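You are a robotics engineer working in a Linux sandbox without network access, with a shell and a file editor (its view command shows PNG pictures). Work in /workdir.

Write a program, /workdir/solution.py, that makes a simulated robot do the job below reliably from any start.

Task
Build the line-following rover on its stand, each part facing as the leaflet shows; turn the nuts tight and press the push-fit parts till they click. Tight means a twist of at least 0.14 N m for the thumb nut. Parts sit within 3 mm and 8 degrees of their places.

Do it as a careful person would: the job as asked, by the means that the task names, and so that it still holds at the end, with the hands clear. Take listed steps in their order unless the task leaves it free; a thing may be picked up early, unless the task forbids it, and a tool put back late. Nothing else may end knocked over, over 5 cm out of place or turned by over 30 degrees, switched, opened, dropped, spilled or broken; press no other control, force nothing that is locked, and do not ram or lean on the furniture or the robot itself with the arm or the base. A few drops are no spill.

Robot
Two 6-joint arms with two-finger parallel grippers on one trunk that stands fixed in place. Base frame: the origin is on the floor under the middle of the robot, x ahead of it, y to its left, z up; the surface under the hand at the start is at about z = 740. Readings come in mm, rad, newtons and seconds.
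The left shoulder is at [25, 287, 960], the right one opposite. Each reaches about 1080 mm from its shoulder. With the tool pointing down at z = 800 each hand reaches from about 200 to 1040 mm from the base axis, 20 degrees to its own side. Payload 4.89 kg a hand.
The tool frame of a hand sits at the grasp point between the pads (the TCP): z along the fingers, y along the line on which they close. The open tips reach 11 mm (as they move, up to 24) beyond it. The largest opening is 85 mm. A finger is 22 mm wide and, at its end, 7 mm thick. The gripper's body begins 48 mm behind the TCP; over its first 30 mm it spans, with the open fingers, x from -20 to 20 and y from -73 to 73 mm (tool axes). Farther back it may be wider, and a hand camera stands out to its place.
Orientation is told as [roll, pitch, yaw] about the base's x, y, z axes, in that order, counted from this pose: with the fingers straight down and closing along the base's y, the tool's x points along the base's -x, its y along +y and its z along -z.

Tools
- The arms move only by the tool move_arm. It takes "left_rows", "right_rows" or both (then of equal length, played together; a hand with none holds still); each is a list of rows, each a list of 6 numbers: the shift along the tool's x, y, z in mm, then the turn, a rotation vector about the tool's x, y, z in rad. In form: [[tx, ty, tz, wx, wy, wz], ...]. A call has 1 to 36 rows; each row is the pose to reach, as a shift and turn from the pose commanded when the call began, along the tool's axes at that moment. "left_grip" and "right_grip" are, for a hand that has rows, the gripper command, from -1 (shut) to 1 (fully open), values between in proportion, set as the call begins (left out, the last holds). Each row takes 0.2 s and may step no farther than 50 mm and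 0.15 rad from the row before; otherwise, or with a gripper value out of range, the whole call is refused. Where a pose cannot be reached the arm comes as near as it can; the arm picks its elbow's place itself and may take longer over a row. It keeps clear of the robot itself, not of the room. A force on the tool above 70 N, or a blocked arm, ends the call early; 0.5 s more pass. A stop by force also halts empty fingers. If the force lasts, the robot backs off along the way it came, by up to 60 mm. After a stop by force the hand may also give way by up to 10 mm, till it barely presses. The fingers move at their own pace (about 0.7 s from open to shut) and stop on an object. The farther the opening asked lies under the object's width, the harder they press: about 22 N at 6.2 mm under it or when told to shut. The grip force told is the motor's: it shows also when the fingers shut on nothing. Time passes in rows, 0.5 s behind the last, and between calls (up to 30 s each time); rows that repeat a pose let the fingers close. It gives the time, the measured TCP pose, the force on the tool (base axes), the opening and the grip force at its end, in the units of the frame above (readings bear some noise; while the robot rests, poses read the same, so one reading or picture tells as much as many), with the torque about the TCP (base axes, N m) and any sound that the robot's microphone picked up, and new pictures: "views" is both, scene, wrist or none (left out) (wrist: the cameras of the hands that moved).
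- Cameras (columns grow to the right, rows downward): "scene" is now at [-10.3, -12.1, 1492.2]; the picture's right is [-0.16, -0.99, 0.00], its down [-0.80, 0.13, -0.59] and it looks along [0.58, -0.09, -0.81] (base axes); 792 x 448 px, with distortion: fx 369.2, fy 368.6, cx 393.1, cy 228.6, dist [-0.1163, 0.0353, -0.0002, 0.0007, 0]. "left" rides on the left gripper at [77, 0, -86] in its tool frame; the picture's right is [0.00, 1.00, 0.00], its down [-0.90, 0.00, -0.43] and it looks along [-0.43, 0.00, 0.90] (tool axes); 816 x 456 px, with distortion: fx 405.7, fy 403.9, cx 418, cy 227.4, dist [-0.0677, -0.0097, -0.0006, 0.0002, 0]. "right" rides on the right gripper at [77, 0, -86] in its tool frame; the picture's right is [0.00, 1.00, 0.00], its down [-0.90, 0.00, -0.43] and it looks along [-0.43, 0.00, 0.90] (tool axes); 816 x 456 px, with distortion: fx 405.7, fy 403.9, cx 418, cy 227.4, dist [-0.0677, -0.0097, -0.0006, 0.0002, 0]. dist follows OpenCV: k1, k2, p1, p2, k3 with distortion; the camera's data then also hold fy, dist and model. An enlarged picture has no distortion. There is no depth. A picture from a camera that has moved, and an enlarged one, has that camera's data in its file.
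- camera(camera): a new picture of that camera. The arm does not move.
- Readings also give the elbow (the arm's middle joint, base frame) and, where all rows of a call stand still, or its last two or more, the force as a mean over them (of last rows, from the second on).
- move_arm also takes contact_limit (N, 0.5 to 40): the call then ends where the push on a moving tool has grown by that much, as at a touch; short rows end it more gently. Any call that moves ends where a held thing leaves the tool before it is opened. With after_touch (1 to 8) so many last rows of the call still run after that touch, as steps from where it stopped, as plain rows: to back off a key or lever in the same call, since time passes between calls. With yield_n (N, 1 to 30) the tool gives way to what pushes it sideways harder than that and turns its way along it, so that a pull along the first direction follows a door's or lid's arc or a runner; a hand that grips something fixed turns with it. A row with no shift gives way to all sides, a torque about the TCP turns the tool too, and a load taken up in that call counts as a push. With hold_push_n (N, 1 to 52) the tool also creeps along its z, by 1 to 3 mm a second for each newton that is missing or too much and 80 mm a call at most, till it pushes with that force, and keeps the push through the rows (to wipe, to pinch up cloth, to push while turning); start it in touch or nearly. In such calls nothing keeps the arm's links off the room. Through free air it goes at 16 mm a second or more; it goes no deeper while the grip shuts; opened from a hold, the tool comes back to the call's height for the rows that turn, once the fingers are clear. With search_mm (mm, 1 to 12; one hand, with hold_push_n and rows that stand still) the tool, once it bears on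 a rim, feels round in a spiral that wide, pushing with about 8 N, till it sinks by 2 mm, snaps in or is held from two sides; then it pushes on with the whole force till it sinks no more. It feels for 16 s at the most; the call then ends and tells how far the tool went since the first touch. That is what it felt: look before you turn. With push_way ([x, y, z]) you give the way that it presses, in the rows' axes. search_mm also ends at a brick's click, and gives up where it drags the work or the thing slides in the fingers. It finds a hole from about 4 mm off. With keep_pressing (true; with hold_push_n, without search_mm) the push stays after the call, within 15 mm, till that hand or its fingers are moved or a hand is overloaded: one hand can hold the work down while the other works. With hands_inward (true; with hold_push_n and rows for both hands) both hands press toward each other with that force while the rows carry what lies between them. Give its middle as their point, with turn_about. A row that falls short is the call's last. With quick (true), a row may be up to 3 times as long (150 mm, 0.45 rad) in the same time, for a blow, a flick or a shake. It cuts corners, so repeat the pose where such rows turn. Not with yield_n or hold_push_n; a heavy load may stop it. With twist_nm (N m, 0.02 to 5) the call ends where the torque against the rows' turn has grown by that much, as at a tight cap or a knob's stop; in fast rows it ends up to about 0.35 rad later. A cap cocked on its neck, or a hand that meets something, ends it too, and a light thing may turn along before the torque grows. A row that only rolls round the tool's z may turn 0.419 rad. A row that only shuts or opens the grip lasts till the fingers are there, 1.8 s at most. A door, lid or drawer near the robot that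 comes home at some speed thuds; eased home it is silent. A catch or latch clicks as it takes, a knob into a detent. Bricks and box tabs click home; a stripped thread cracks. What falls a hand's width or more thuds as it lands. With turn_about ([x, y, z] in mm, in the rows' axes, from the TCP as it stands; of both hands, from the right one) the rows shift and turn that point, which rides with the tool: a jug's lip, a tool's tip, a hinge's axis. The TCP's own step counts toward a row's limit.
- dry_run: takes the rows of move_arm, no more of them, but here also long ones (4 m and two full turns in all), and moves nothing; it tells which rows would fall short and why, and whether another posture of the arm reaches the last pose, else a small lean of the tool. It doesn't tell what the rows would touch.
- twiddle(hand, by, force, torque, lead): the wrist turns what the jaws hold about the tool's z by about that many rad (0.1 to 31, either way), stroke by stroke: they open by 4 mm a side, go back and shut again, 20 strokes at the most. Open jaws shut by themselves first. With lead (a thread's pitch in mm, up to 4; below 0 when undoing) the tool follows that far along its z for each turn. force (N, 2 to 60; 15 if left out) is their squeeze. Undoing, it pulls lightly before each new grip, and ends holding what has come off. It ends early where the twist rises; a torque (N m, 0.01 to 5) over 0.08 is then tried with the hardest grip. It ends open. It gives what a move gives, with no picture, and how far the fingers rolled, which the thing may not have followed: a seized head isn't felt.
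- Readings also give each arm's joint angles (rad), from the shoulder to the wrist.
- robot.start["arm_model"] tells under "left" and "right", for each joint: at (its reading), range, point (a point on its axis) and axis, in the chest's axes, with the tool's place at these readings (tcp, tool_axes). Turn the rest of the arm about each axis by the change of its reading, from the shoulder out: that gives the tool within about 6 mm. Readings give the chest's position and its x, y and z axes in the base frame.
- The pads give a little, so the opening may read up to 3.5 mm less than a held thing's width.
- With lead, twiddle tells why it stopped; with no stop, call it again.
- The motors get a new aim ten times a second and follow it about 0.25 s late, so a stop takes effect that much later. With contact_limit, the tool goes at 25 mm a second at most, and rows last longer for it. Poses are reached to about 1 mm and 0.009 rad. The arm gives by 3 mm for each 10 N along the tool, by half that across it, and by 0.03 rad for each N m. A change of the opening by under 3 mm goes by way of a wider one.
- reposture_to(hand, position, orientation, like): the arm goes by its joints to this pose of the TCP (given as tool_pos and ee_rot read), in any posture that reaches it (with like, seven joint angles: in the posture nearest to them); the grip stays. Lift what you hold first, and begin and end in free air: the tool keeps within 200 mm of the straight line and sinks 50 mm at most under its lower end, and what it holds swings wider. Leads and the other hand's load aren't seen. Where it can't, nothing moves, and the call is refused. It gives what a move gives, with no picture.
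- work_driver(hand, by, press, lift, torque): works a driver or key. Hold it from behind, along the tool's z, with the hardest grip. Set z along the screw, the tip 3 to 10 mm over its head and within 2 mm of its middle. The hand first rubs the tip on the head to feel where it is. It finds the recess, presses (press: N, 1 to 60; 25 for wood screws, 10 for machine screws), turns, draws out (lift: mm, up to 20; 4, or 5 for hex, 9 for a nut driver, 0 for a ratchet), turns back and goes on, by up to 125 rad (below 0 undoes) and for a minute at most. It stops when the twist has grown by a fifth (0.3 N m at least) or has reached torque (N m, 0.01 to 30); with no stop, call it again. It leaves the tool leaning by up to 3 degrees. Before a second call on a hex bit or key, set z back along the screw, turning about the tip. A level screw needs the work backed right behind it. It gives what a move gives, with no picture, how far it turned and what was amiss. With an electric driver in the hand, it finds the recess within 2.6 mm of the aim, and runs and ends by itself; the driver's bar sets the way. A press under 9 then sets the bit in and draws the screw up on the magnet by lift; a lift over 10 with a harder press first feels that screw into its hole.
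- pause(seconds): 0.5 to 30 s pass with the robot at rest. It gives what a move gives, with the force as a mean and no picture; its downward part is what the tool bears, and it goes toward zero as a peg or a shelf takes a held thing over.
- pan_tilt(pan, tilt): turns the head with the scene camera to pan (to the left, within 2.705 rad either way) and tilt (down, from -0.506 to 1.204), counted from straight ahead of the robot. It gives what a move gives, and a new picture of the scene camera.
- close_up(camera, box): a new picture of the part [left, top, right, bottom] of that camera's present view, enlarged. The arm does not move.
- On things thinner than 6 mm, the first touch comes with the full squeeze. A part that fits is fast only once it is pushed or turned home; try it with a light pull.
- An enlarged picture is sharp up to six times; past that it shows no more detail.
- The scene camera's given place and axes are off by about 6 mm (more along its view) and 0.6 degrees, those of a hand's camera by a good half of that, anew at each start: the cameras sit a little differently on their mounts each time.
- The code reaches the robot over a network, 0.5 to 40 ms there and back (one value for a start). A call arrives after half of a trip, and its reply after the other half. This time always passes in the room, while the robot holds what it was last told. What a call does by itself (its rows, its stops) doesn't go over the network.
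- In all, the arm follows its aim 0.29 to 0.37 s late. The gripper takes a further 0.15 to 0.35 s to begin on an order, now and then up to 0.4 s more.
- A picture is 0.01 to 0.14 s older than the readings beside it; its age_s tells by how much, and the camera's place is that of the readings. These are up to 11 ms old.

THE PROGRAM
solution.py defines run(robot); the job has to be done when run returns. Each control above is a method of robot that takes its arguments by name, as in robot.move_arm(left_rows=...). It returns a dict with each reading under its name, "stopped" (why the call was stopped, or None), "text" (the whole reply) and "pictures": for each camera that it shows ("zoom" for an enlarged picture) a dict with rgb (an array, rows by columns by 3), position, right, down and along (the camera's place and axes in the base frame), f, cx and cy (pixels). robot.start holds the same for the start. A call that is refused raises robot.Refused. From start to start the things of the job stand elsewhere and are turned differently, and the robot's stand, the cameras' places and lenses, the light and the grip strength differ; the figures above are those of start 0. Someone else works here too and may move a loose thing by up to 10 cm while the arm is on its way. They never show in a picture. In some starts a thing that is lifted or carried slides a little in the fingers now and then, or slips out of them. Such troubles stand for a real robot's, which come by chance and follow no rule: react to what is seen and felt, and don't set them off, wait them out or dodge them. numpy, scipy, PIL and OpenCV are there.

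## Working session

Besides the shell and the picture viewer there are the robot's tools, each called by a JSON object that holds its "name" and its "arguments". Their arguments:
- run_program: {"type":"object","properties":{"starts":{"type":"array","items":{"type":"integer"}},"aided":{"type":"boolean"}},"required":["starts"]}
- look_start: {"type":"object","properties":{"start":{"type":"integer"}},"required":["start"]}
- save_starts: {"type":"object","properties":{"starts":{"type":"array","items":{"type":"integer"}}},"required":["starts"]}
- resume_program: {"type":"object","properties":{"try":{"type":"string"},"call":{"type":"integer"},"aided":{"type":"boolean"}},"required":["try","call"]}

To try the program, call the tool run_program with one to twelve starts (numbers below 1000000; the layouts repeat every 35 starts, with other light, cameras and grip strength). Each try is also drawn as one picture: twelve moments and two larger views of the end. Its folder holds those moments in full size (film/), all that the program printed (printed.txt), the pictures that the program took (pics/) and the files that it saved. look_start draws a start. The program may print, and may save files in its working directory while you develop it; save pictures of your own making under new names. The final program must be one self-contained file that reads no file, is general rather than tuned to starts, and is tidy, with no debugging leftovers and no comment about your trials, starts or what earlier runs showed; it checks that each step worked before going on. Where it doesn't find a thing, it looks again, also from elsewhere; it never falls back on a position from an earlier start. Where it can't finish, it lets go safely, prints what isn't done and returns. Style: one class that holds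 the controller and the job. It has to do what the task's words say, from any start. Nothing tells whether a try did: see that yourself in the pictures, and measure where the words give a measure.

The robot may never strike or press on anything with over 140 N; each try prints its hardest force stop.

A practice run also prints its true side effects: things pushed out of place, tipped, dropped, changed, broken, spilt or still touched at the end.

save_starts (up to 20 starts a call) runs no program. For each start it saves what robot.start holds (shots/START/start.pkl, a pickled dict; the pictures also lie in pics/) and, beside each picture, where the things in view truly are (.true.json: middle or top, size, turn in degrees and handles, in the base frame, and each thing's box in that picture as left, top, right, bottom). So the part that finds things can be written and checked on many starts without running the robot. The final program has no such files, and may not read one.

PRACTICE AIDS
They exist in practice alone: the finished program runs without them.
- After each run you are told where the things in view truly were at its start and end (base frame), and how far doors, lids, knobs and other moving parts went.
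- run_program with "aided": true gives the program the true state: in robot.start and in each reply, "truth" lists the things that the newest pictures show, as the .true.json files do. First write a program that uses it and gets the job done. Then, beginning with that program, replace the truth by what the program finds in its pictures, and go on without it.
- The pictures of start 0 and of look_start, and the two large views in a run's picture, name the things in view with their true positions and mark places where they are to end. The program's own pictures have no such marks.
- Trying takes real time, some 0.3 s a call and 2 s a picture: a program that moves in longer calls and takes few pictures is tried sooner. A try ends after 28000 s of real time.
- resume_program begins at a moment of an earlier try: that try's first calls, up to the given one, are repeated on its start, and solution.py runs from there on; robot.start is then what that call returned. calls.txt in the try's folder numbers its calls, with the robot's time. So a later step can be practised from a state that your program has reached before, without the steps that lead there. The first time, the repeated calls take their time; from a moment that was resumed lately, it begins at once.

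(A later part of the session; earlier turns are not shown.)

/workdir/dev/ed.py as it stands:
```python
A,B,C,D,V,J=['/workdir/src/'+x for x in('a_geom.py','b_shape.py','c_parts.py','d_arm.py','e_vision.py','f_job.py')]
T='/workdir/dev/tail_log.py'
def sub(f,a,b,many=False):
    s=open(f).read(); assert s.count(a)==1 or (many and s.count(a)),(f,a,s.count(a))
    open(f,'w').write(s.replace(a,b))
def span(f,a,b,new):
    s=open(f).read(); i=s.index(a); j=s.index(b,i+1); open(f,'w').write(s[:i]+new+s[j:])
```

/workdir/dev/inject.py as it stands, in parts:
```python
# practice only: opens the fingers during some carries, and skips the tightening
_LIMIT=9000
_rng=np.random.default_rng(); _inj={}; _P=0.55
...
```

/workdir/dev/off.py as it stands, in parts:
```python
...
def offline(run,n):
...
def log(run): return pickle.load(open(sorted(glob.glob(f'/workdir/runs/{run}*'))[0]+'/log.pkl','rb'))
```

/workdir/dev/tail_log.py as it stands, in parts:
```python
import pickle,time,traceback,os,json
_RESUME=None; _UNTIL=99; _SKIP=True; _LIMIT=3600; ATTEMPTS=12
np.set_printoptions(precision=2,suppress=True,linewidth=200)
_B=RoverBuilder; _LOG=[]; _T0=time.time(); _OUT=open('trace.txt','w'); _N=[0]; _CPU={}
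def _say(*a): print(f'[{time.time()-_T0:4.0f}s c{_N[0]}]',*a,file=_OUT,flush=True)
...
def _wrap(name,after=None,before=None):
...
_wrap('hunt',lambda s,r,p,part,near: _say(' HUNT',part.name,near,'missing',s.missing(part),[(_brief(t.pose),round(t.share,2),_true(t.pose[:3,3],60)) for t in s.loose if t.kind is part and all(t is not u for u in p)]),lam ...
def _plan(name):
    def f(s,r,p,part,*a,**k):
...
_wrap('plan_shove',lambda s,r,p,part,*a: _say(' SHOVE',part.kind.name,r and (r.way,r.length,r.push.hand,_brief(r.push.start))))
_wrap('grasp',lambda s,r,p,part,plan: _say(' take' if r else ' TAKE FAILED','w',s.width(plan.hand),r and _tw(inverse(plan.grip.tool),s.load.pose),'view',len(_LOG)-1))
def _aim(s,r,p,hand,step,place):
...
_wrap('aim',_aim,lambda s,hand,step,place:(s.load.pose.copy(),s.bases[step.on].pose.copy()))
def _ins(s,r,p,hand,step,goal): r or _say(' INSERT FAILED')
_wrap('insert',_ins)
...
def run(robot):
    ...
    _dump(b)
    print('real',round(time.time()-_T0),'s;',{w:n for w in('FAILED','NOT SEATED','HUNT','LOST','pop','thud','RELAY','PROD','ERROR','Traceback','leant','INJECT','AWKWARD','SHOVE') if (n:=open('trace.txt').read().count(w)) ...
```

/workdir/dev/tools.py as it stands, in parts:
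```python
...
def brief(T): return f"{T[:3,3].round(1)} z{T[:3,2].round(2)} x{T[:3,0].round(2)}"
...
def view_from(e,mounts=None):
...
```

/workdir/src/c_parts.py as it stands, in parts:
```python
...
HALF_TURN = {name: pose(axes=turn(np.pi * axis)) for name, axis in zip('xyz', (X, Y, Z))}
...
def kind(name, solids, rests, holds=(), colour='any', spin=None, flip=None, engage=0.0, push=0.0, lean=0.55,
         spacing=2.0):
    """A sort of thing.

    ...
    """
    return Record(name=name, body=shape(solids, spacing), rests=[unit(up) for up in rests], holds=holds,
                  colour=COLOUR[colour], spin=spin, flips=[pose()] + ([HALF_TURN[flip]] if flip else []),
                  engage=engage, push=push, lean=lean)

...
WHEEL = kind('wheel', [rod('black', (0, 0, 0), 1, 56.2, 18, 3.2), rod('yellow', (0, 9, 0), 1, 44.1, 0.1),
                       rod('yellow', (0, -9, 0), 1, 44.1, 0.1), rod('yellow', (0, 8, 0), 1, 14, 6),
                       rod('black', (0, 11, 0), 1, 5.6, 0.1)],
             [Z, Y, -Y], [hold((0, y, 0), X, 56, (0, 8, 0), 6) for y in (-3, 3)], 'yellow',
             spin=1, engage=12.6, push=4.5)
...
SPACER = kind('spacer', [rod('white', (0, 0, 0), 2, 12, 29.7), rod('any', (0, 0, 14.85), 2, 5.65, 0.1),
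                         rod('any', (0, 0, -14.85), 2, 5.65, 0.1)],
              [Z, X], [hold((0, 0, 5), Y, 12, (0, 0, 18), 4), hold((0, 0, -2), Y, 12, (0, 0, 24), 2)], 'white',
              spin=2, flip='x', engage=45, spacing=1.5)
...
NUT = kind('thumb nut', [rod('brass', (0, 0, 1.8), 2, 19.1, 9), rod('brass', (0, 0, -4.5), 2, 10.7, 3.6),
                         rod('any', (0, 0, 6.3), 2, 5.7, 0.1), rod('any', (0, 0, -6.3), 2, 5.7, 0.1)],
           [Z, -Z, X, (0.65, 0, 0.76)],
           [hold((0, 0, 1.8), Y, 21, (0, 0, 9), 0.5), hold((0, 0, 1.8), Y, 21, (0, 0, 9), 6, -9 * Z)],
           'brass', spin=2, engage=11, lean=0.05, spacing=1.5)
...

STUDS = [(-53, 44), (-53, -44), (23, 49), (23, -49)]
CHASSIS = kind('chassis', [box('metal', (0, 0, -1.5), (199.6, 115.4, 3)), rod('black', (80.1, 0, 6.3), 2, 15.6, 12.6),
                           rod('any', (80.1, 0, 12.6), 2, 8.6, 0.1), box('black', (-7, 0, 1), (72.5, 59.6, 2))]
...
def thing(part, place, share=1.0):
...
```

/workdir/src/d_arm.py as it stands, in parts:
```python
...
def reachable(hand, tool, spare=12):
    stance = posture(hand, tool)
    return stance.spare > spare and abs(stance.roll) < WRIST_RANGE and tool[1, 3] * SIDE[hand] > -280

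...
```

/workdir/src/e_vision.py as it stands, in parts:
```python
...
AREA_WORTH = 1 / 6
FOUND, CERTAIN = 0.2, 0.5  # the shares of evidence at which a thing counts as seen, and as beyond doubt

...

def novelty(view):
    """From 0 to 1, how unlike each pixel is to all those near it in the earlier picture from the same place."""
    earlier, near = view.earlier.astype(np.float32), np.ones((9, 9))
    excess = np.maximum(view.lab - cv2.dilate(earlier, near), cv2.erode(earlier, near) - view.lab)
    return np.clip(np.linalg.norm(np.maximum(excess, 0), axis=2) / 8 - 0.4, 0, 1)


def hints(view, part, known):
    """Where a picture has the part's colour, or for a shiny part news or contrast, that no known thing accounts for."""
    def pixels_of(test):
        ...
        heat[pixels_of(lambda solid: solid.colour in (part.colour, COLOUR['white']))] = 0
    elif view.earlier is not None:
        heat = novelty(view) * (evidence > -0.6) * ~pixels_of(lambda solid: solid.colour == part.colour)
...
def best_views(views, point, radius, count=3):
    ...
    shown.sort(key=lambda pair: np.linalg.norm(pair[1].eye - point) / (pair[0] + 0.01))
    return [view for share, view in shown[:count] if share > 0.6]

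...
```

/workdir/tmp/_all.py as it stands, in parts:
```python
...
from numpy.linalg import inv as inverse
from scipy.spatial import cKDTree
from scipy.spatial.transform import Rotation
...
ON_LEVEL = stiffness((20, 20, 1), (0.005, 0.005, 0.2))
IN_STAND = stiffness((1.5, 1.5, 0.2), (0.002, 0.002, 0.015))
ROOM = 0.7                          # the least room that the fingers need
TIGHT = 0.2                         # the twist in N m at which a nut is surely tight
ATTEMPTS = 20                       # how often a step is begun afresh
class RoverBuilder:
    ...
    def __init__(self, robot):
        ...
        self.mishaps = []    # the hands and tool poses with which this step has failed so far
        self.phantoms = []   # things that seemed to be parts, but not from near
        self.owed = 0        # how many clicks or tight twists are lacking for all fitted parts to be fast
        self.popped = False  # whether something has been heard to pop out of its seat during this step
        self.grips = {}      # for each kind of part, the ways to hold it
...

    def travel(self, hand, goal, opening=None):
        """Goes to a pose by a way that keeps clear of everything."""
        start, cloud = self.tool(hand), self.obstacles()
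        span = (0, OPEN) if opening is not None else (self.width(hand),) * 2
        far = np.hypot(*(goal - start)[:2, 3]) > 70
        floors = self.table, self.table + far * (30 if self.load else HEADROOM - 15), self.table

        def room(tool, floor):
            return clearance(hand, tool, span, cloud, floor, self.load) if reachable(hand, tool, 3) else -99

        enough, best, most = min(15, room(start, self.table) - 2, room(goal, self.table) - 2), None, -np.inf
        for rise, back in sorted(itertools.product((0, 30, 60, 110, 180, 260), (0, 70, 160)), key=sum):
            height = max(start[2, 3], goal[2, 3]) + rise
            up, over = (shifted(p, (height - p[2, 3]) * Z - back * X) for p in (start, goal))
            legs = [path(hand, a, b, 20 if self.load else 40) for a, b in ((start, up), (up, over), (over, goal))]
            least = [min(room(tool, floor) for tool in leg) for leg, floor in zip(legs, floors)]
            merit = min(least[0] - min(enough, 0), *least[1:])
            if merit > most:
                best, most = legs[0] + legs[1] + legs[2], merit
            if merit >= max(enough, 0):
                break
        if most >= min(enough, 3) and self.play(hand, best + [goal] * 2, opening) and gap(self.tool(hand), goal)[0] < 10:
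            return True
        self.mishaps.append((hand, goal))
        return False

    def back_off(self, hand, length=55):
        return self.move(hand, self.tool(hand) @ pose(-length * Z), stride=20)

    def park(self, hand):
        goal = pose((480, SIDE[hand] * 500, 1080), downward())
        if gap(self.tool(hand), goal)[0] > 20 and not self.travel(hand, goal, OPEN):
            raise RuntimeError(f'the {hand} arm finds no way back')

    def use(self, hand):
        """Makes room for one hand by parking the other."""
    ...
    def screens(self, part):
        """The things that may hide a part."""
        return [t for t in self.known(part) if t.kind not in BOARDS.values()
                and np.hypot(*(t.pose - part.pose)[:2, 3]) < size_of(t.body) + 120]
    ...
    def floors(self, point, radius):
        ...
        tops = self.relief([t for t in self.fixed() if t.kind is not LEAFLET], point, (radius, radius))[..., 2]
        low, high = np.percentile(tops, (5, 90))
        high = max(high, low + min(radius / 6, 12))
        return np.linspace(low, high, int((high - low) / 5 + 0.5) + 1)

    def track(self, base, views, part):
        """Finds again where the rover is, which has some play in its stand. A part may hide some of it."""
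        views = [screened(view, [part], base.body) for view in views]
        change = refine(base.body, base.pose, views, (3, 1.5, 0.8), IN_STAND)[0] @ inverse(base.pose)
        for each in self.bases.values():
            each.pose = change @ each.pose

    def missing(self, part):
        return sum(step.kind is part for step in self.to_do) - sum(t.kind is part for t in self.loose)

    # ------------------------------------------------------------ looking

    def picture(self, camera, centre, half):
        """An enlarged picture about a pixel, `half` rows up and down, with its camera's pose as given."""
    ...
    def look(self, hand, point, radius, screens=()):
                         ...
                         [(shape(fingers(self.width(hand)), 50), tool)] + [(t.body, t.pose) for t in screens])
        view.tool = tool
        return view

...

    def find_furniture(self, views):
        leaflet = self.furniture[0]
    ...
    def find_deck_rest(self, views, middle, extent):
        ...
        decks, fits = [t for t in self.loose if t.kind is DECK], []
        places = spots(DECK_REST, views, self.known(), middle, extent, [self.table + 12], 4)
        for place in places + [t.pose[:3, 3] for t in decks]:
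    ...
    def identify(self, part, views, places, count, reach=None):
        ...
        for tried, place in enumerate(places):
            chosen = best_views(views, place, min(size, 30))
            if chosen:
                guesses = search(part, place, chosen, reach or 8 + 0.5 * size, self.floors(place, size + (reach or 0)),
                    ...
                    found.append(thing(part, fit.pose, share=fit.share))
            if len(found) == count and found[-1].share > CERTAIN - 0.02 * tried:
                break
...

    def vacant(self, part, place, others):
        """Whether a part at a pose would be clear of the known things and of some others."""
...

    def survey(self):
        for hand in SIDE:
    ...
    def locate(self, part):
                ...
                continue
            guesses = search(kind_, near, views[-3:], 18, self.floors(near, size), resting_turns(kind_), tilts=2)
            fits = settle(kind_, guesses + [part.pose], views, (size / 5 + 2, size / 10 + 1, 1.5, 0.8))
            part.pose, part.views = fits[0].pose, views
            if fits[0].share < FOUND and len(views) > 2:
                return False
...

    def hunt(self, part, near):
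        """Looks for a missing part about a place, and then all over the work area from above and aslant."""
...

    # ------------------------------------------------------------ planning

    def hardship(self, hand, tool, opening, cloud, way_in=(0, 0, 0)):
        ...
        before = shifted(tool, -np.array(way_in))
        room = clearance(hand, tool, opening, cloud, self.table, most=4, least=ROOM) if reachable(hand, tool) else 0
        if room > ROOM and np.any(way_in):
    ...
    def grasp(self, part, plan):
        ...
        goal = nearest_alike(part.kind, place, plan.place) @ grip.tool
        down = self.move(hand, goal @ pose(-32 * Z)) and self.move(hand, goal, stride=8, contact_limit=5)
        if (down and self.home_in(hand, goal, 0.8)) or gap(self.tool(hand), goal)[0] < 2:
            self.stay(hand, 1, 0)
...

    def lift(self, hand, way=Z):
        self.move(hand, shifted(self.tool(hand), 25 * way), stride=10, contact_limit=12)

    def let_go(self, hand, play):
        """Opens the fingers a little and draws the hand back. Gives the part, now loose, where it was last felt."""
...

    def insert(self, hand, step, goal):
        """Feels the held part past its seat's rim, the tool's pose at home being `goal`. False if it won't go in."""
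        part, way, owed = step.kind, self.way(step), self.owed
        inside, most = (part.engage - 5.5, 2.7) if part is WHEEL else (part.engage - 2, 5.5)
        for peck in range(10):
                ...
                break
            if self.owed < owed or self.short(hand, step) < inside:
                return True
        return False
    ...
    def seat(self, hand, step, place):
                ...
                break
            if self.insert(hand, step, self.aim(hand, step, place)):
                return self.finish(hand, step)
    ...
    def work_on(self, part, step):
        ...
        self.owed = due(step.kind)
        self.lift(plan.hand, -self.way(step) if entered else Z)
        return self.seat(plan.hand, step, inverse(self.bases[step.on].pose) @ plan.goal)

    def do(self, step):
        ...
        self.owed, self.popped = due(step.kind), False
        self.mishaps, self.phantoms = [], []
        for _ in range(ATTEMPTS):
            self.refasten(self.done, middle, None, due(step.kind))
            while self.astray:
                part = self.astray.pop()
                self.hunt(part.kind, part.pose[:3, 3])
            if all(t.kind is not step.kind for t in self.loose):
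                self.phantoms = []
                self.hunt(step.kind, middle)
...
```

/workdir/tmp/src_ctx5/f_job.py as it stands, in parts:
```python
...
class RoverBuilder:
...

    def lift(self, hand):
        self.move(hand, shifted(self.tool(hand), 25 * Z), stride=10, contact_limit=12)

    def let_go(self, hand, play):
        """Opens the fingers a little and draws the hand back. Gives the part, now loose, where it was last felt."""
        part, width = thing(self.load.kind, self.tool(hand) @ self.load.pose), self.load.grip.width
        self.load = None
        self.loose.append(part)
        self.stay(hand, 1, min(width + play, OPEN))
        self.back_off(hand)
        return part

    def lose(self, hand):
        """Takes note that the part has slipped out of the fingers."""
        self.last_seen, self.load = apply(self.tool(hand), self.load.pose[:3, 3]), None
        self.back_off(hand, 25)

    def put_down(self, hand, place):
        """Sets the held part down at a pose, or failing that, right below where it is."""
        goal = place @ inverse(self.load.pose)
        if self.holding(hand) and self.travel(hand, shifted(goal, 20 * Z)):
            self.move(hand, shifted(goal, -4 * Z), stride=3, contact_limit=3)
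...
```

```bash
cd /workdir && cat > tmp/e1.py <<'EOF'
exec(open('/workdir/dev/ed.py').read())
# parts
sub(C,'''    return Record(name=name, body=shape(solids, spacing), rests=[unit(up) for up in rests], holds=holds,
                  colour=COLOUR[colour], spin=spin, flips=[pose()] + ([HALF_TURN[flip]] if flip else []),
                  engage=engage, push=push, lean=lean)''','''    bulk = max(solids, key=lambda solid: solid.half.prod())
    return Record(name=name, body=shape(solids, spacing), core=0.7 * skin([bulk], 2 * spacing) + 0.3 * bulk.centre,
                  rests=[unit(up) for up in rests], holds=holds, colour=COLOUR[colour], spin=spin,
                  flips=[pose()] + ([HALF_TURN[flip]] if flip else []), engage=engage, push=push, lean=lean)''')
sub(C,'''
STUDS = [''','''SHINY = SPACER, NUT  # these take on the colours of what is near them

STUDS = [''')
# vision
span(V,'def novelty(view):','def hints(','''def novelty(view):
    """From 0 to 1, how unlike each pixel is to all those near it in the earlier view from about the same place."""
    pixels, near = np.stack(np.meshgrid(*map(np.arange, view.size)), -1), np.ones((7, 7))
    earlier = sample(view.earlier.lab.astype(np.float32), project(view.earlier, view.eye + 350 * rays(view, pixels)))
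    excess = np.maximum(view.lab - cv2.dilate(earlier, near), cv2.erode(earlier, near) - view.lab)
    return np.clip(np.linalg.norm(np.maximum(excess, 0), axis=2) / 8 - 0.4, 0, 1)


''')
sub(V,"elif view.earlier is not None:","elif view.earlier:")
sub(V,"if share > 0.6]","if share > 0.3]")
sub(V,"FOUND, CERTAIN = 0.2, 0.5  # the shares of evidence at which a thing counts as seen, and as beyond doubt",
      "FOUND, LIKELY, CERTAIN = 0.2, 0.35, 0.5  # shares of evidence: a thing is seen, seen well, or beyond doubt")
# job
sub(J,'''IN_STAND = stiffness((1.5, 1.5, 0.2), (0.002, 0.002, 0.015))
''','''IN_STAND = stiffness((1.5, 1.5, 0.2), (0.002, 0.002, 0.015))
JOLTED = stiffness((6, 6, 0.2), (0.002, 0.002, 0.05))
''')
sub(J,'''        self.phantoms = []   # things that seemed to be parts, but not from near
''','''        self.phantoms = []   # things that seemed to be parts, but not from near
        self.album = []      # earlier views of the work area, by which to tell what has fallen there since
''')
span(J,'    def travel(self','    def back_off(','''    def travel(self, hand, goal, opening=None):
        """Goes to a pose by a way that keeps clear of everything. A load is carried low, so that it can't fall far."""
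        start, cloud = self.tool(hand), self.obstacles()
        span = (0, OPEN) if opening is not None else (self.width(hand),) * 2
        far = np.hypot(*(goal - start)[:2, 3]) > 70
        floors = self.table, self.table + far * (28 if self.load else HEADROOM - 15), self.table

        def room(tool, floor):
            return clearance(hand, tool, span, cloud, floor, self.load) if reachable(hand, tool, 3) else -99

        def leeway(tool):
            return next(depth for depth in range(0, 1000, 8) if room(shifted(tool, -(depth + 8) * Z), floors[1]) < 12)

        enough, best, most = min(15, room(start, self.table) - 2, room(goal, self.table) - 2), None, -np.inf
        for rise, back in sorted(itertools.product((0, 30, 60, 110, 180, 260), (0, 70, 160)), key=sum):
            height = max(start[2, 3], goal[2, 3]) + rise
            up, over = (shifted(p, (height - p[2, 3]) * Z - back * X) for p in (start, goal))
            legs = [path(hand, a, b, 20 if self.load else 40) for a, b in ((start, up), (up, over), (over, goal))]
            least = [min(room(tool, floor) for tool in leg) for leg, floor in zip(legs, floors)]
            merit = min(least[0] - min(enough, 0), *least[1:])
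            if merit > most:
                best, most, level = legs[0] + legs[1] + legs[2], merit, [] if back else [up] + legs[1]
            if merit >= max(enough, 0):
                break
        if self.load and far and level:
            depths = minimum_filter1d([leeway(tool) for tool in level], 3)
            low = [shifted(tool, -depth * Z) for tool, depth in zip(level, depths)]
            best = [tool for a, b in zip([start] + low, low + [goal]) for tool in path(hand, a, b, 25)]
        if most >= min(enough, 3) and self.play(hand, best + [goal] * 2, opening):
            if gap(self.tool(hand), goal)[0] < 10:
                return True
        self.mishaps.append((hand, goal))
        return False

''')
sub(A,"from scipy.spatial import cKDTree","from scipy.ndimage import minimum_filter1d\nfrom scipy.spatial import cKDTree")
sub(J,"if t.kind not in BOARDS.values()","if t.kind.name != 'board'")
sub(J,'''        low, high = np.percentile(tops, (5, 90))
        high = max(high, low + min(radius / 6, 12))
''','''        low, high = np.percentile(tops, (5, 97))
        low, high = low if low < point[2] else self.table, max(high, low + min(radius / 6, 12))
''')
span(J,'    def track(self','    def missing(','''    def track(self, base, views, part):
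        """Finds again where the rover is, which has some play in its stand. A part may hide some of it."""
        body, views = base.body, [screened(view, [part], base.body) for view in views]
        fit = rate(body, refine(body, base.pose, views, (3, 1.5, 0.8), IN_STAND)[0], views)
        if fit.share < (FOUND + LIKELY) / 2:
            guesses = [shifted(base.pose, shift) for shift in itertools.product((-5, 0, 5), (-5, 0, 5), [0])]
            fits = [rate(body, refine(body, guess, views, (5, 2.5, 1.2, 0.8), JOLTED)[0], views) for guess in guesses]
            fit = max((other for other in fits if other.share > LIKELY), key=lambda other: other.share, default=fit)
        change = fit.pose @ inverse(base.pose)
        for each in self.bases.values():
            each.pose = change @ each.pose

''')
sub(J,"        view.tool = tool\n","        view.hand, view.tool, view.target = hand, tool, (point, radius)\n")
sub(J,'''    def find_furniture(self''','''    def tour(self, slant=0.0):
        """Views of the whole work area, and of the rover from all round."""
        views = []
        for hand in SIDE:
            views += self.sweep(hand, slant)
            for heading in (0.5, 1.6, 2.5):
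                wanted = unit(turn(-SIDE[hand] * heading * Z) @ X - 0.8 * Z)
                views.append(self.go_and_look(hand, self.chassis[:3, 3], 170, lambda tool, sight: -6 * sight @ wanted,
                                              (300, 380)))
        return [view for view in views if view]

    def fill_album(self):
        self.album = self.tour()
        for view in self.album:
            view.rgb, view.lab = None, view.lab.round().astype(np.int8)

    def revisit(self):
        """New views from where those of the album were taken."""
        views = []
        for earlier in self.album:
            self.use(earlier.hand)
            if self.travel(earlier.hand, earlier.tool, OPEN):
                views.append(self.look(earlier.hand, *earlier.target))
                views[-1].earlier = earlier
        return views

    def find_furniture(self''')
sub(J,"spots(DECK_REST, views, self.known(), middle, extent, [self.table + 12], 4)","spots(DECK_REST, views, self.known(), [self.relief([], middle, extent) + 12 * Z], 4)")
sub(J,'''            chosen = best_views(views, place, min(size, 30))
''','''            screens = self.screens(thing(part, pose(place)))
            chosen = best_views([screened(view, screens) for view in views], place, min(size, 30))
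''')
span(J,'    def vacant(self','    def survey(','''    def vacant(self, part, place, others=()):
        """Whether a part at a pose would be mostly clear of the known things and of some others."""
        others = self.known() + [t for t in self.phantoms if t.kind is part] + list(others)
        return all((distance(t.body.solids, apply(inverse(t.pose) @ place, part.core)) < 0).mean() < 0.25
                   for t in others)

    def places_for(self, part, views, middle, extent):
        """The likeliest places for the missing parts of a kind within an area: near the table, or on the rover."""
        table, rover = (self.relief(things, middle, extent) for things in ([], self.bases.values()))
        heights = [12] + [32] * (part in (SONAR, WHEEL, SPACER)) + [72] * (part is MAST)
        levels = [table + height * Z for height in heights] + [np.maximum(table + 12 * Z, rover + 7 * Z)]
        return spots(part, views, self.known(), levels, 6 * self.missing(part) + 4)

    def find_parts(self, part, views, middle, extent):
        """Adds to the loose parts those of a kind that the views show within an area."""
        self.loose += self.identify(part, views, self.places_for(part, views, middle, extent), self.missing(part))

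''')
sub(J,'''            guesses = search(kind_, near, views[-3:], 18, self.floors(near, size), resting_turns(kind_), tilts=2)
            fits = settle(kind_, guesses + [part.pose], views, (size / 5 + 2, size / 10 + 1, 1.5, 0.8))
            part.pose, part.views = fits[0].pose, views
''','''            guesses = search(kind_, near, views[-3:], max(18, 0.6 * size), self.floors(near, size),
                             resting_turns(kind_), tilts=2)
            fits = settle(kind_, guesses + [part.pose], views, (size / 5 + 2, size / 10 + 1, 1.5, 0.8))
            part.pose, part.share, part.views = fits[0].pose, fits[0].share, views
''')
span(J,'    def hunt(self','    # ------------------------------------------------------------ planning','''    def follow_up(self, part, views, area, likely, enough):
        """Looks closely wherever some views suggest a missing part: within an area, or about some likely points.

        What then has enough evidence counts as found. Gives the things that remain in doubt.
        """
        def guesses():
            places = self.places_for(part, views, *area)
            yield from self.identify(part, views, places, self.missing(part))
            yield from self.identify(part, views, likely, 1, reach=55)
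            yield from self.identify(part, views, places, 2)
            yield from (thing(part, pose(place)) for place in places[:2])

        tried, doubtful = [], []
        for guess in guesses():
            if all(gap(guess.pose, other.pose)[0] > 0.7 * size_of(part.body) for other in tried):
                tried.append(guess)
                if self.locate(guess) and self.vacant(part, guess.pose):
                    (self.loose if guess.share > enough else doubtful).append(guess)
            if not self.missing(part):
                break
        return doubtful

    def hunt(self, part, near):
        """Looks for a missing part about a place, and then all over the work area, from above and aslant."""
        near, views = np.r_[near[:2], self.table + 10], []
        for _ in range(3):
            self.look_anew(self.hand_for(near), near, 170, views, ranges=(340, 420))
        doubtful = self.follow_up(part, views, (near, (170, 170)), [near], LIKELY)
        everywhere = apply(self.chassis, WORK_AREA[0]), np.add(WORK_AREA[1], (90, 20))
        if self.missing(part) and part in SHINY and self.album:
            self.follow_up(part, self.revisit(), everywhere, [], FOUND)
        tiles = apply(self.chassis, list(itertools.product((-80, 0, 80), (-40, 40), [0])))
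        for slant in (0.0, 0.7):
            if self.missing(part):
                doubtful += self.follow_up(part, self.tour(slant), everywhere, tiles, LIKELY)
        for guess in sorted(doubtful, key=lambda guess: -guess.share):
            if self.missing(part) and self.vacant(part, guess.pose):
                self.loose.append(guess)

''')
span(J,'''        room = clearance(hand, tool, opening, cloud, self.table, most=4''','''        stance = posture(hand, tool)
        failures''','''        behind = [tool @ pose(-far * Z) for far in (28, 55)]
        room = 4.0 * all(reachable(hand, p) for p in (tool, behind[1], shifted(before, 20 * Z)))
        for place in [tool] + [before] * bool(np.any(way_in)) + behind:
            room = room if room < ROOM else clearance(hand, place, opening, cloud, self.table, most=room, least=ROOM)
        if room < ROOM:
            return np.inf
''')
sub(J,'''        down = self.move(hand, goal @ pose(-32 * Z)) and self.move(hand, goal, stride=8, contact_limit=5)
''','''        down = all(self.move(hand, goal @ pose(-far * Z), stride=8, contact_limit=5) for far in (32, 0))
''')
span(J,'    def lift(self','    def let_go(','''    def lift(self, hand):
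        """Raises the held part, first drawing it out from under anything that is over it."""
        start, cloud = self.tool(hand), self.obstacles()

        def room(shift):
            return clearance(hand, shifted(start, shift), (self.width(hand),) * 2, cloud, -np.inf, self.load, 0.5)

        def free(aside):
            shifts = [aside / 2] + [aside + height * Z for height in range(0, 61, 5)]
            return all(room(shift + 2 * Z) > least for shift in shifts)

        least = min(room(0 * Z), room(2 * Z), 0) - 1
        asides = [turn(Z * k * np.pi / 6) @ X * far for far in (5, 10, 18, 28) for k in range(12)]
        if not free(0 * Z) and (aside := next(filter(free, asides), None)) is not None:
            self.move(hand, shifted(start, aside + 2 * Z), stride=4, contact_limit=6)
        self.draw(hand, Z)

    def draw(self, hand, way):
        self.move(hand, shifted(self.tool(hand), 25 * way), stride=10, contact_limit=12)

''')
sub(J,'''        self.lift(plan.hand, -self.way(step) if entered else Z)
''','''        if entered:
            self.draw(plan.hand, -self.way(step))
        else:
            self.lift(plan.hand)
''')
sub(J,'''    def insert(self, hand, step, goal):
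        """Feels the held part past its seat's rim, the tool's pose at home being `goal`. False if it won't go in."""
        part, way, owed = step.kind, self.way(step), self.owed
''','''    def insert(self, hand, step, place):
        """Feels the held part past the rim of its seat, given on its base. False if it won't go in.

        A wheel that misses its shaft is hardly felt, for the rover slides in its stand; so that takes another look.
        """
        part, goal = step.kind, self.aim(hand, step, place)
        way, owed = self.way(step), self.owed
''')
sub(J,'''                break
            if self.owed < owed or self.short''','''                break
            if part is WHEEL:
                goal = self.aim(hand, step, place)
            if self.owed < owed or self.short''')
sub(J,"self.insert(hand, step, self.aim(hand, step, place))","self.insert(hand, step, place)")
sub(J,'''        self.mishaps, self.phantoms = [], []
        for _ in''','''        self.mishaps, self.phantoms = [], []
        if step.kind in SHINY and self.done[-1].kind is not step.kind:
            self.fill_album()
        for _ in''')
sub(T,"def _ins(s,r,p,hand,step,goal)","def _ins(s,r,p,hand,step,place)")
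EOF
python tmp/e1.py && python dev/build.py && cat dev/tools.py && cat tmp/pl.py dev/sv.py tmp/sv1.py
```

```text
2016 lines
exec(open('/workdir/dev/lib.py').read())
def undist(pic):
    if 'dist' not in pic: return pic
    K=np.array([[pic['f'],0,pic['cx']],[0,pic['fy'],pic['cy']],[0,0,1]]); N=K.copy(); N[1,1]=K[0,0]
    return {**pic,'rgb':cv2.undistort(pic['rgb'],K,np.array(pic['dist'],float),None,N)}
def cam_of(pic):
    R=np.array([pic['right'],pic['down'],pic['along']],float).T; u,_,vt=np.linalg.svd(R); return pose(pic['position'],u@vt)
def paint(view,things,sc=1):
    im=cv2.resize(np.clip(view.rgb[:,:,::-1],0,255).astype(np.uint8),None,fx=sc,fy=sc,interpolation=cv2.INTER_CUBIC)
    for body,T in things:
        o=outline(body,apply(inverse(T),view.eye)); P=apply(T,o.points); ok=seen(view,P)
        for (u,v),cr in zip(((project(view,P)+0.5)*sc-0.5)[ok],o.crease[ok]): cv2.circle(im,(int(u*16),int(v*16)),14,(0,255,0) if cr else (255,0,255),-1,cv2.LINE_AA,4)
    return im
def crop(view,things,centre,r,size=300):
    im=paint(view,things,2); u,v=project(view,np.array(centre,float))*2; s=r*2*view.focal/np.linalg.norm(view.eye-centre)
    return cv2.warpAffine(im,np.array([[size/2/s,0,size/2-u*size/2/s],[0,size/2/s,size/2-v*size/2/s]]),(size,size),flags=cv2.INTER_AREA)
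def sheet(ims,cols,out='/workdir/tmp/m.png'):
    ims=list(ims); H=max(i.shape[0] for i in ims); W=max(i.shape[1] for i in ims)
    ims=[cv2.copyMakeBorder(i,0,H-i.shape[0],0,W-i.shape[1],0) for i in ims]
    while len(ims)%cols: ims.append(np.zeros_like(ims[0]))
    cv2.imwrite(out,np.vstack([np.hstack(ims[i:i+cols]) for i in range(0,len(ims),cols)]))
def brief(T): return f"{T[:3,3].round(1)} z{T[:3,2].round(2)} x{T[:3,0].round(2)}"
def crop(view,things,centre,r,size=300):
    u,v=project(view,np.array(centre,float)); s=r*view.focal/np.linalg.norm(view.eye-centre); k=size/2/s
    im=cv2.warpAffine(np.clip(view.rgb[:,:,::-1],0,255).astype(np.uint8),np.array([[k,0,size/2-u*k],[0,k,size/2-v*k]]),(size,size),flags=cv2.INTER_CUBIC)
    for body,T in things:
        o=outline(body,apply(inverse(T),view.eye)); P=apply(T,o.points); ok=seen(view,P)
        for (a,b),cr in zip(((project(view,P)-(u,v))*k+size/2)[ok],o.crease[ok]): cv2.circle(im,(int(a*16),int(b*16)),16,(0,255,0) if cr else (255,0,255),-1,cv2.LINE_AA,4)
    return im
KINDS={k.name:k for k in [RED_MOTOR,BLUE_MOTOR,WHEEL,CELL,SENSOR,SPACER,DECK,NUT,CONTROLLER,SONAR,MAST,CHASSIS,STAND,DECK_REST,LEAFLET]}
def view_from(e,mounts=None):
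    if e['pic']['rgb'].ndim<3: e={**e,'pic':{**e['pic'],'rgb':cv2.imdecode(e['pic']['rgb'],1)}}
    m=HAND_CAMERA if mounts is None else mounts[e['hand']]
    v=make_view(e['pic'],e['tool']@m,[(shape(fingers(e['width']),50),e['tool'])]); v.tool=e['tool']; v.hand=e['hand']; return v
def things_from(D):
    return [thing(KINDS.get(n) or BOARDS[1 if T[1,3]>D['things'][0][1][1,3] else -1],T) for n,T in D['things']]
exec(open('/workdir/dev/sv.py').read())
import sys
def load(n):
    L=slog(n); s=RoverBuilder(Record(start={})); s.mounts=L['mounts']; s.table=L['table']
    F=pickle.load(open(f'tmp/sv_{n}.pkl','rb')); th=things_from(dict(things=[(a,b) for a,b,c in F]))
    s.bases={'chassis':th[0]}; s.furniture=[t for t in th[1:] if t.kind in (LEAFLET,STAND,DECK_REST,*BOARDS.values())]; s.loose=[t for t in th[1:] if all(t is not f for f in s.furniture)]
    return s
if __name__=='__main__':
  for n in map(int,sys.argv[1:]):
    s=load(n); out=[]; t0=time.process_time()
    for k,step in enumerate(STEPS):
        c=sorted((t for t in s.loose if t.kind is step.kind),key=lambda t:np.linalg.norm((t.pose-s.seat_of(step))[:3,3]))
        part=c[0]; tag=''
        for it in range(4):
            plan=s.plan_seating(part,step,s.known(part))
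            if plan: tag+=plan.hand[0]; break
            if s.plan_seating(part,step,s.fixed()): tag+='B'; break
            r=s.plan_relay(part,s.known(part),[s.seat_of(step)[:3,3],part.pose[:3,3]],False)
            if not r: tag+='NONE '+brief(part.pose); break
            tag+=">"+str((r.goal-s.chassis)[:2,3].round()); part.pose=shifted(r.goal,-3*Z)
        if step.kind.push and not s.plan_prod(step,s.known(part)): tag+='(noprod)'
        s.accept(part,step,s.seat_of(step)); s.to_do.pop(0)
        out.append(step.kind.name[:3]+':'+tag)
    print(n,f'{time.process_time()-t0:.0f}s',' '.join(out),flush=True)
"""offline survey check against truth"""
exec(open('/workdir/dev/off.py').read()); exec(open('/workdir/dev/truth.py').read())
RUNS={0:'016_start0',2:'016_start2',**{n:f'019_start{n}' for n in range(3,11)},**{n:f'020_start{n}' for n in [1]+list(range(11,20))}}
def rundir(n): return '/workdir/runs/'+RUNS[n]
def slog(n): return pickle.load(open(rundir(n)+'/log.pkl','rb'))
def compare(n,things):
    T=[t for t in truth(n).values()]; out=[]
    for name,P in things:
        if name in('chassis','stand','board','leaflet','deck rest'): continue
        key={'red motor':'motor','blue motor':'motor','deck':'deck','thumb nut':'nut','sonar':'sonar'}.get(name,name)
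        c=[t for t in T if key in t['name']]
        b=KINDS[name].body; mid=apply(P,(b.low+b.high)/2)
        if c:
            t=min(c,key=lambda t:np.linalg.norm(mid-t['centre'])); d=np.linalg.norm(mid-t['centre'])
            if d>6: out.append(f"{name}@{mid.round()} d={d:.0f}")
    return out
def builder(n):
    """a builder with chassis and furniture found, and the sweep's views"""
    L=slog(n); s=RoverBuilder(Record(start={})); s.mounts=L['mounts']; s.table=L['table']; th=things_from(L)
    s.bases={'chassis':th[0]}; s.furniture=[t for t in th[1:] if t.kind in (LEAFLET,STAND,*BOARDS.values())]
    s.old=[t for t in th[1:] if all(t is not f for f in s.furniture)]
    return s,[view_from(e,L['mounts']) for e in L['log'][:30] if e['radius']==400]
exec(open('/workdir/dev/sv.py').read())
import sys
_settle=settle; TR=[]
def settle(part,g,v,*a):
    r=_settle(part,g,v,*a); TR.append(r[0]); return r
for n in map(int,sys.argv[1:]):
    s,V=builder(n); t0=time.process_time(); out=[]
    middle, extent = apply(s.chassis, WORK_AREA[0]), WORK_AREA[1]
    for part in (DECK,DECK_REST,CONTROLLER, RED_MOTOR, BLUE_MOTOR, SONAR, WHEEL, CELL, MAST, SENSOR, NUT, SPACER):
        TR.clear()
        if part is DECK_REST:
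            s.find_deck_rest(V,middle,extent)
        else: s.find_parts(part,V,middle,extent)
        got=[t for t in s.known() if t.kind is part]
        if part is DECK_REST: out.append(str((got[0].pose-s.chassis)[:3,3].round()))
        out.append(part.name[:6]+':'+' '.join(f"{'*' if any(f.pose is t.pose for t in got) else ''}{f.share*100:.0f}" for f in TR))
    print(n,f'{time.process_time()-t0:.0f}s',' | '.join(out),compare(n,[(t.kind.name,t.pose) for t in s.loose if 'motor' not in t.kind.name]),flush=True)
    pickle.dump([(t.kind.name,t.pose,t.share) for t in s.known()],open(f'tmp/sv_{n}.pkl','wb'))
```

```bash
cd /workdir && cat > tmp/e2.py <<'EOF'
exec(open('/workdir/dev/ed.py').read())
sub(J,"if len(found) == count and found[-1].share > CERTAIN - 0.02 * tried:","if sum(t.share > CERTAIN - 0.02 * tried for t in found) == count:")
sub(J,'''                part = self.astray.pop()
                self.hunt(part.kind, part.pose[:3, 3])
''','''                part = self.astray.pop()
                if self.missing(part.kind):
                    self.hunt(part.kind, part.pose[:3, 3])
''')
EOF
python tmp/e2.py && python dev/build.py && cat dev/lib.py && (timeout 560 python tmp/sv1.py 0 1 2 3 4 5 6 7 8 9 > tmp/sv_a.txt 2>&1 & timeout 560 python tmp/sv1.py 10 11 12 13 14 15 16 17 18 19 > tmp/sv_b.txt 2>&1; wait); cat tmp/sv_a.txt tmp/sv_b.txt
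```

```text
2017 lines
import glob,pickle,sys,time
_src=''.join(open(f).read() for f in sorted(glob.glob('/workdir/src/[a-z]_*.py')))
open('/workdir/tmp/_all.py','w').write(_src)
exec(compile(_src,'/workdir/tmp/_all.py','exec'),globals())
np.set_printoptions(precision=2,suppress=True,linewidth=160)
0 133s deck:*83 | [181. 225. -26.] | deck r: | contro:*53 | red mo:*65 | blue m:5 *60 | sonar:*72 | wheel:*72 *70 | cell:*74 *76 | mast:*59 | line s:*84 *65 | thumb :*70 *51 *29 *63 6 -6 -0 1 -16 3 -7 13 | spacer:*60 5 -2 *43 -2 10 13 -18 3 1 24 -0 *44 16 13 4 -3 *52 ['thumb nut@[ 414. -287.  747.] d=158']
1 93s deck:*83 | [183. 186. -25.] | deck r: | contro:*59 | red mo:*63 | blue m:*66 | sonar:*71 | wheel:*77 *71 | cell:*78 *80 | mast:*74 | line s:*87 *75 | thumb :*70 *69 *71 *51 | spacer:*63 -5 0 -2 4 *41 *51 7 *68 ['thumb nut@[ 542. -424.  747.] d=114']
2 137s deck:*83 | [226. 180. -25.] | deck r: | contro:*73 | red mo:-25 -26 *65 | blue m:13 *67 | sonar:*71 | wheel:*70 *78 | cell:*78 *73 | mast:*62 | line s:*79 *75 | thumb :*69 *37 *75 *48 -15 2 -3 -5 | spacer:6 -3 -3 *52 -1 -1 *50 7 *59 9 2 *38 ['thumb nut@[ 551. -321.  747.] d=73', 'spacer@[ 891. -243.  751.] d=541']
3 133s deck:*80 | [179. 167. -25.] | deck r: | contro:*70 | red mo:*72 | blue m:3 *58 | sonar:*70 | wheel:*68 *75 | cell:*81 *71 | mast:*62 | line s:*84 *80 | thumb :*85 *79 *69 14 *82 | spacer:*58 *38 *51 2 11 6 10 7 -5 30 *74 ['thumb nut@[ 627. -248.  751.] d=106']
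10 97s deck:*85 | [ 95. 201. -26.] | deck r: | contro:*57 | red mo:*55 | blue m:*71 | sonar:*64 | wheel:*74 *71 | cell:*77 *77 | mast:*73 | line s:*89 *82 | thumb :*75 *78 *68 13 *48 | spacer:*64 4 -3 -1 4 -2 *60 *65 8 4 *70 ['thumb nut@[ 704. -207.  749.] d=193']
11 117s deck:*78 | [154. 246. -26.] | deck r: | contro:*50 | red mo:-5 -12 *64 | blue m:*63 | sonar:*69 | wheel:*70 *66 | cell:*76 *85 | mast:*61 | line s:*84 *72 | thumb :*71 *67 -1 *58 -1 *63 | spacer:*61 -3 -1 *59 4 17 *53 8 *51 ['thumb nut@[ 755. -451.  746.] d=178']
12 109s deck:*80 | [186. 196. -26.] | deck r: | contro:*61 | red mo:*61 | blue m:*68 | sonar:*66 | wheel:*71 *61 | cell:*76 *69 | mast:*55 | line s:*73 *86 | thumb :*67 *38 *38 -11 *55 5 13 3 | spacer:*37 -0 15 *43 4 17 4 *49 10 49 15 11 *40 ['thumb nut@[ 587. -276.  754.] d=131']
13 142s deck:*82 | [-248.  445.  -26.] | deck r: | contro:*56 | red mo:*72 | blue m:-19 *70 | sonar:*66 | wheel:*67 *70 | cell:*64 *72 | mast:*56 | line s:*77 *79 | thumb :*67 *55 *43 14 -12 1 *53 | spacer:39 *35 -3 17 5 6 20 2 *47 -4 8 *48 *79 ['thumb nut@[ 561. -121.  747.] d=291']
```

```bash
cd /workdir && python -c "
import cProfile,pstats,sys
sys.argv=['x','4']
cProfile.run(open('tmp/sv1.py').read(),'tmp/prof')
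pstats.Stats('tmp/prof').sort_stats('cumtime').print_stats(28)
" | cut -c1-170 | tail -42
```

```text
4 156s deck:*76 | [145. 200. -26.] | deck r: | contro:*59 | red mo:2 -3 *74 | blue m:4 *72 | sonar:*77 | wheel:*72 *75 | cell:*74 *77 | mast:*61 | line s:*83 *69 | thumb 
Tue Dec 22 04:22:57 2026    tmp/prof

         11760609 function calls (11745153 primitive calls) in 118.005 seconds

   Ordered by: cumulative time
   List reduced from 2429 to 28 due to restriction <28>

   ncalls  tottime  percall  cumtime  percall filename:lineno(function)
    405/1    0.017    0.000  118.008  118.008 {built-in method builtins.exec}
       11    0.001    0.000  107.416    9.765 /workdir/tmp/_all.py:1395(find_parts)
       11    0.008    0.001   87.177    7.925 /workdir/tmp/_all.py:1364(identify)
       35    0.058    0.002   65.089    1.860 /workdir/tmp/_all.py:823(search)
     3645    0.310    0.000   62.358    0.017 {built-in method builtins.sum}
     2428    0.280    0.000   57.044    0.023 /workdir/tmp/_all.py:834(best_place)
     9675    0.232    0.000   56.316    0.006 /workdir/tmp/_all.py:836(<genexpr>)
     7247   10.293    0.001   55.824    0.008 /workdir/tmp/_all.py:792(match)
   680034   23.236    0.000   23.236    0.000 {method 'reduce' of 'numpy.ufunc' objects}
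    27430   14.731    0.001   21.643    0.001 /workdir/tmp/_all.py:132(cast)
       12    0.048    0.004   21.141    1.762 /workdir/tmp/_all.py:913(spots)
       11    0.050    0.005   20.238    1.840 /workdir/tmp/_all.py:1388(places_for)
       30    0.000    0.000   17.429    0.581 <string>:4(settle)
       30    0.005    0.000   17.429    0.581 /workdir/tmp/_all.py:856(settle)
     8363    4.959    0.001   16.385    0.002 /workdir/tmp/_all.py:154(outline)
     7526    2.362    0.000   16.318    0.002 /workdir/tmp/_all.py:670(surface)
     1116    1.357    0.001   15.268    0.014 /workdir/tmp/_all.py:683(edges_near)
     3175    0.651    0.000   12.924    0.004 /workdir/tmp/_all.py:643(seen)
      192    1.224    0.006   12.725    0.066 /workdir/tmp/_all.py:892(hints)
       94    0.415    0.004   12.535    0.133 /workdir/tmp/_all.py:730(refine)
     4492    0.045    0.000   11.701    0.003 {built-in method builtins.all}
     1119    0.021    0.000   11.550    0.010 /workdir/tmp/_all.py:734(<genexpr>)
   173644    0.284    0.000    9.594    0.000 {method 'max' of 'numpy.ndarray' objects}
     1691    2.039    0.001    8.283    0.005 /workdir/tmp/_all.py:658(codes)
    13815    0.118    0.000    7.517    0.001 /workdir/tmp/_all.py:363(difference)
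    20041    0.418    0.000    6.883    0.000 /workdir/tmp/_all.py:57(gap)
```

```bash
cd /workdir && ps aux --sort=-%cpu | head -5 | cut -c1-150; uptime; free -m; grep -h "cpu" runs/022_start*/trace.txt | cut -c1-330 | head -4
```

```text
USER       PID %CPU %MEM    VSZ   RSS TTY      STAT START   TIME COMMAND
root         1  0.5  0.3  69384 14492 ?        S<Ll Dec21   3:54 /process_api --firecracker-init --addr 0.0.0.0:2024 --max-ws-buffer-size 32768 --bloc
root      9094  0.4  0.0      0     0 ?        I    04:11   0:02 [kdamond.0]
root      8020  0.0  0.0      0     0 ?        I    01:52   0:03 [kworker/0:0-virtio_vsock]
 04:23:05 up 12:03,  0 users,  load average: 1.65, 2.30, 1.71
               total        used        free      shared  buff/cache   available
Mem:            3987         372        3499          13         357        3615
Swap:              0           0           0
[2750s c1088] cpu {'play': 4, 'travel': 15, 'picture': 5, 'look': 30, 'go_and_look': 42, 'calibrate': 14, 'sweep': 18, 'find_furniture': 3, 'find_parts': 155, 'survey': 90, 'locate': 78, 'plan_seating': 78, 'grasp': 8, 'track': 8, 'aim': 8, 'secure': 12, 'do': 322, 'hunt': 123, 'plan_relay': 3}
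[2686s c921] cpu {'play': 3, 'travel': 10, 'picture': 3, 'look': 18, 'go_and_look': 20, 'calibrate': 13, 'sweep': 4, 'find_furniture': 3, 'find_parts': 81, 'survey': 105, 'locate': 70, 'plan_seating': 91, 'grasp': 8, 'track': 8, 'aim': 8, 'secure': 12, 'do': 208, 'plan_relay': 6}
[3150s c1002] cpu {'play': 3, 'travel': 16, 'picture': 4, 'look': 24, 'go_and_look': 32, 'calibrate': 13, 'sweep': 4, 'find_furniture': 3, 'find_parts': 108, 'survey': 96, 'locate': 128, 'plan_seating': 235, 'grasp': 11, 'track': 7, 'aim': 8, 'secure': 12, 'do': 698, 'plan_relay': 250, 'hunt': 41}
[2724s c933] cpu {'play': 3, 'travel': 11, 'picture': 4, 'look': 20, 'go_and_look': 22, 'calibrate': 13, 'sweep': 3, 'find_furniture': 3, 'find_parts': 61, 'survey': 81, 'locate': 91, 'plan_seating': 125, 'grasp': 8, 'track': 9, 'aim': 9, 'secure': 14, 'do': 299, 'hunt': 5, 'plan_relay': 36}
```

```bash
cd /workdir && cat > tmp/h1.py <<'EOF'
exec(open('/workdir/dev/off.py').read())
for run,n,first,kind_ in (('026_start16',11,155,SPACER),('026_start10',8,107,SPACER),('026_start6',16,290,NUT),('026_start0',18,290,SONAR)):
    s=offline(run,n); L=log(run); E=L['log'][first:first+3]; V=[view_from(e,L['mounts']) for e in E]
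    near=E[0]['point']; t0=time.process_time()
    c=[t for t in s.loose if t.kind is kind_]
    if s.missing(kind_)==0: s.forget(min(c,key=lambda t:np.linalg.norm((t.pose-s.seat_of(STEPS[n]))[:3,3])))
    pl=s.places_for(kind_,V,near,(170,170))
    print(run,kind_.name,'near',near.round(),'missing',s.missing(kind_),'places',[p.round().astype(int).tolist() for p in pl[:6]])
    print('   ',[(brief(t.pose),round(t.share,2)) for t in s.identify(kind_,V,pl,2)],'|',[(brief(t.pose),round(t.share,2)) for t in s.identify(kind_,V,[near],1,reach=55)],round(time.process_time()-t0))
EOF
python tmp/h1.py; (timeout 400 python tmp/pl.py 0 1 2 3 > tmp/pl_a.txt 2>&1 & timeout 400 python tmp/pl.py 10 11 12 13 > tmp/pl_b.txt 2>&1; wait); cat tmp/pl_a.txt tmp/pl_b.txt
```

```text
026_start16 spacer near [723. -40. 750.] missing 1 places [[569, 59, 752], [584, -179, 752], [709, 26, 752], [776, 61, 752], [599, 9, 772], [781, -201, 772]]
    [('[713.   24.8 744.9] z[-1.    0.01  0.01] x[ 0.01 -0.    1.  ]', np.float64(0.28))] | [] 21
026_start10 spacer near [581.  34. 750.] missing 1 places [[510, -136, 752], [690, 114, 752], [482, 109, 752], [537, -136, 752], [687, -133, 752], [557, -111, 772]]
    [] | [] 19
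026_start6 thumb nut near [586.  -6. 750.] missing 1 places [[432, 60, 752], [637, 65, 752], [512, -176, 752], [567, 95, 752], [454, -163, 752], [724, 110, 752]]
    [('[ 498.4 -185.2  763.6] z[-0.94 -0.29 -0.2 ] x[-0.17 -0.13  0.98]', np.float64(0.34))] | [('[580.8   8.8 755.3] z[ 0.01  1.   -0.04] x[-0.02  0.04  1.  ]', np.float64(0.64))] 29
026_start0 sonar near [534.  -9. 750.] missing 1 places [[600, 2, 752], [552, 5, 813], [535, 30, 826], [517, 2, 799], [487, -35, 752], [485, -63, 752]]
    [('[533.7   1.4 833.5] z[-0.    0.55  0.83] x[ 1.   -0.01  0.01]', np.float64(0.57))] | [] 51
0 51s red:>[-40. 284.]>[-112.  170.]l blu:r whe:l whe:r cel:l cel:l lin:r lin:l spa:l spa:l spa:l spa:l dec:l thu:r thu:r thu:r thu:r con:r son:r mas:r
1 50s red:l blu:r whe:l whe:r cel:l cel:l lin:r lin:l spa:l spa:l spa:l spa:l dec:l thu:r thu:r thu:r thu:r con:r son:r mas:l
2 76s red:l blu:l whe:l whe:B(noprod) cel:l cel:l lin:l lin:>[ -70. -154.]>[  -4. -220.]r spa:l spa:l spa:l spa:>[ -70. -154.]>[  -4. -220.]r dec:l thu:r thu:r thu:r thu:r con:r son:r mas:l
3 52s red:l blu:l whe:l whe:l cel:l cel:l lin:r lin:l spa:l spa:l spa:l spa:l dec:l thu:l thu:l thu:l thu:>[ -70. -154.]l con:r son:r mas:l
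10 63s red:l blu:r whe:l whe:r cel:l cel:l lin:l lin:r spa:l spa:l spa:l spa:l dec:l thu:r thu:>[ -58. -178.]r thu:>[ -70. -190.]r thu:r con:l son:r mas:r
11 53s red:l blu:r whe:l whe:r cel:l cel:l lin:l lin:r spa:l spa:l spa:l spa:l dec:l thu:l thu:r thu:r thu:r con:r son:r mas:r
12 52s red:l blu:r whe:l whe:r(noprod) cel:l cel:l lin:l lin:r spa:l spa:l spa:l spa:l dec:l thu:l thu:r thu:r thu:>[ -70. -214.]>[  20. -220.]r con:r son:l mas:l
13 68s red:r blu:r whe:l whe:r cel:l cel:>[-70. 176.]l lin:>[-70. 170.]>[-34. 254.]l lin:r spa:>[-70. 170.]l spa:l spa:l spa:l dec:l thu:r thu:r thu:r thu:r con:r son:r mas:r
```

```bash
cd /workdir && cat > tmp/e3.py <<'EOF'
exec(open('/workdir/dev/ed.py').read())
sub(T,"def _plan(name):","""_wrap('follow_up',lambda s,r,p,part,views,area,likely,enough: _say('  follow',len(views),'views',views and (views[0].n,views[-1].n),'doubtful',[(t.pose[:3,3].round(),round(t.share,2)) for t in r],'missing',s.missing(part)))
_wrap('places_for',lambda s,r,p,part,*a: s.done and _say('  places',[x.round().astype(int).tolist() for x in r[:5]]))
_wrap('fill_album',lambda s,r,p: _say(' album',len(s.album),s.album[0].n))
_wrap('draw',None,lambda s,hand,way: (lambda d: np.linalg.norm(d)>2 and _say('  DRAWN ASIDE',d))((s.tool(hand)-s._took)[:3,3]))
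_wrap('lift'); _wrap('identify')
def _plan(name):""")
sub(T,"_wrap('grasp',lambda s,r,p,part,plan: _say(","_wrap('grasp',lambda s,r,p,part,plan: setattr(s,'_took',s.tool(plan.hand)) or _say(")
sub(T,"'AWKWARD','SHOVE')","'AWKWARD','SHOVE','ASIDE')")
sub(T,"_LIMIT=3600","_LIMIT=5400")
EOF
python tmp/e3.py; sed -i 's/_LIMIT=9000/_LIMIT=4800/' dev/inject.py
cat > dev/smoke.py <<'EOF'
_survey0=_B.survey
def _survey(s):
    _survey0(s); s.fill_album(); s.done=[STEPS[0]]
    nut=[t for t in s.loose if t.kind is NUT][0]; s.forget(nut); _say('forgot',nut.pose[:3,3])
    s.hunt(NUT,apply(s.chassis,(0,250,0))); s.done=[]
_B.survey=_survey
EOF
python dev/build.py log 4 +smoke; rm -rf tmp/src_ctx9; cp -r src tmp/src_ctx9
```

```text
2170 lines
```

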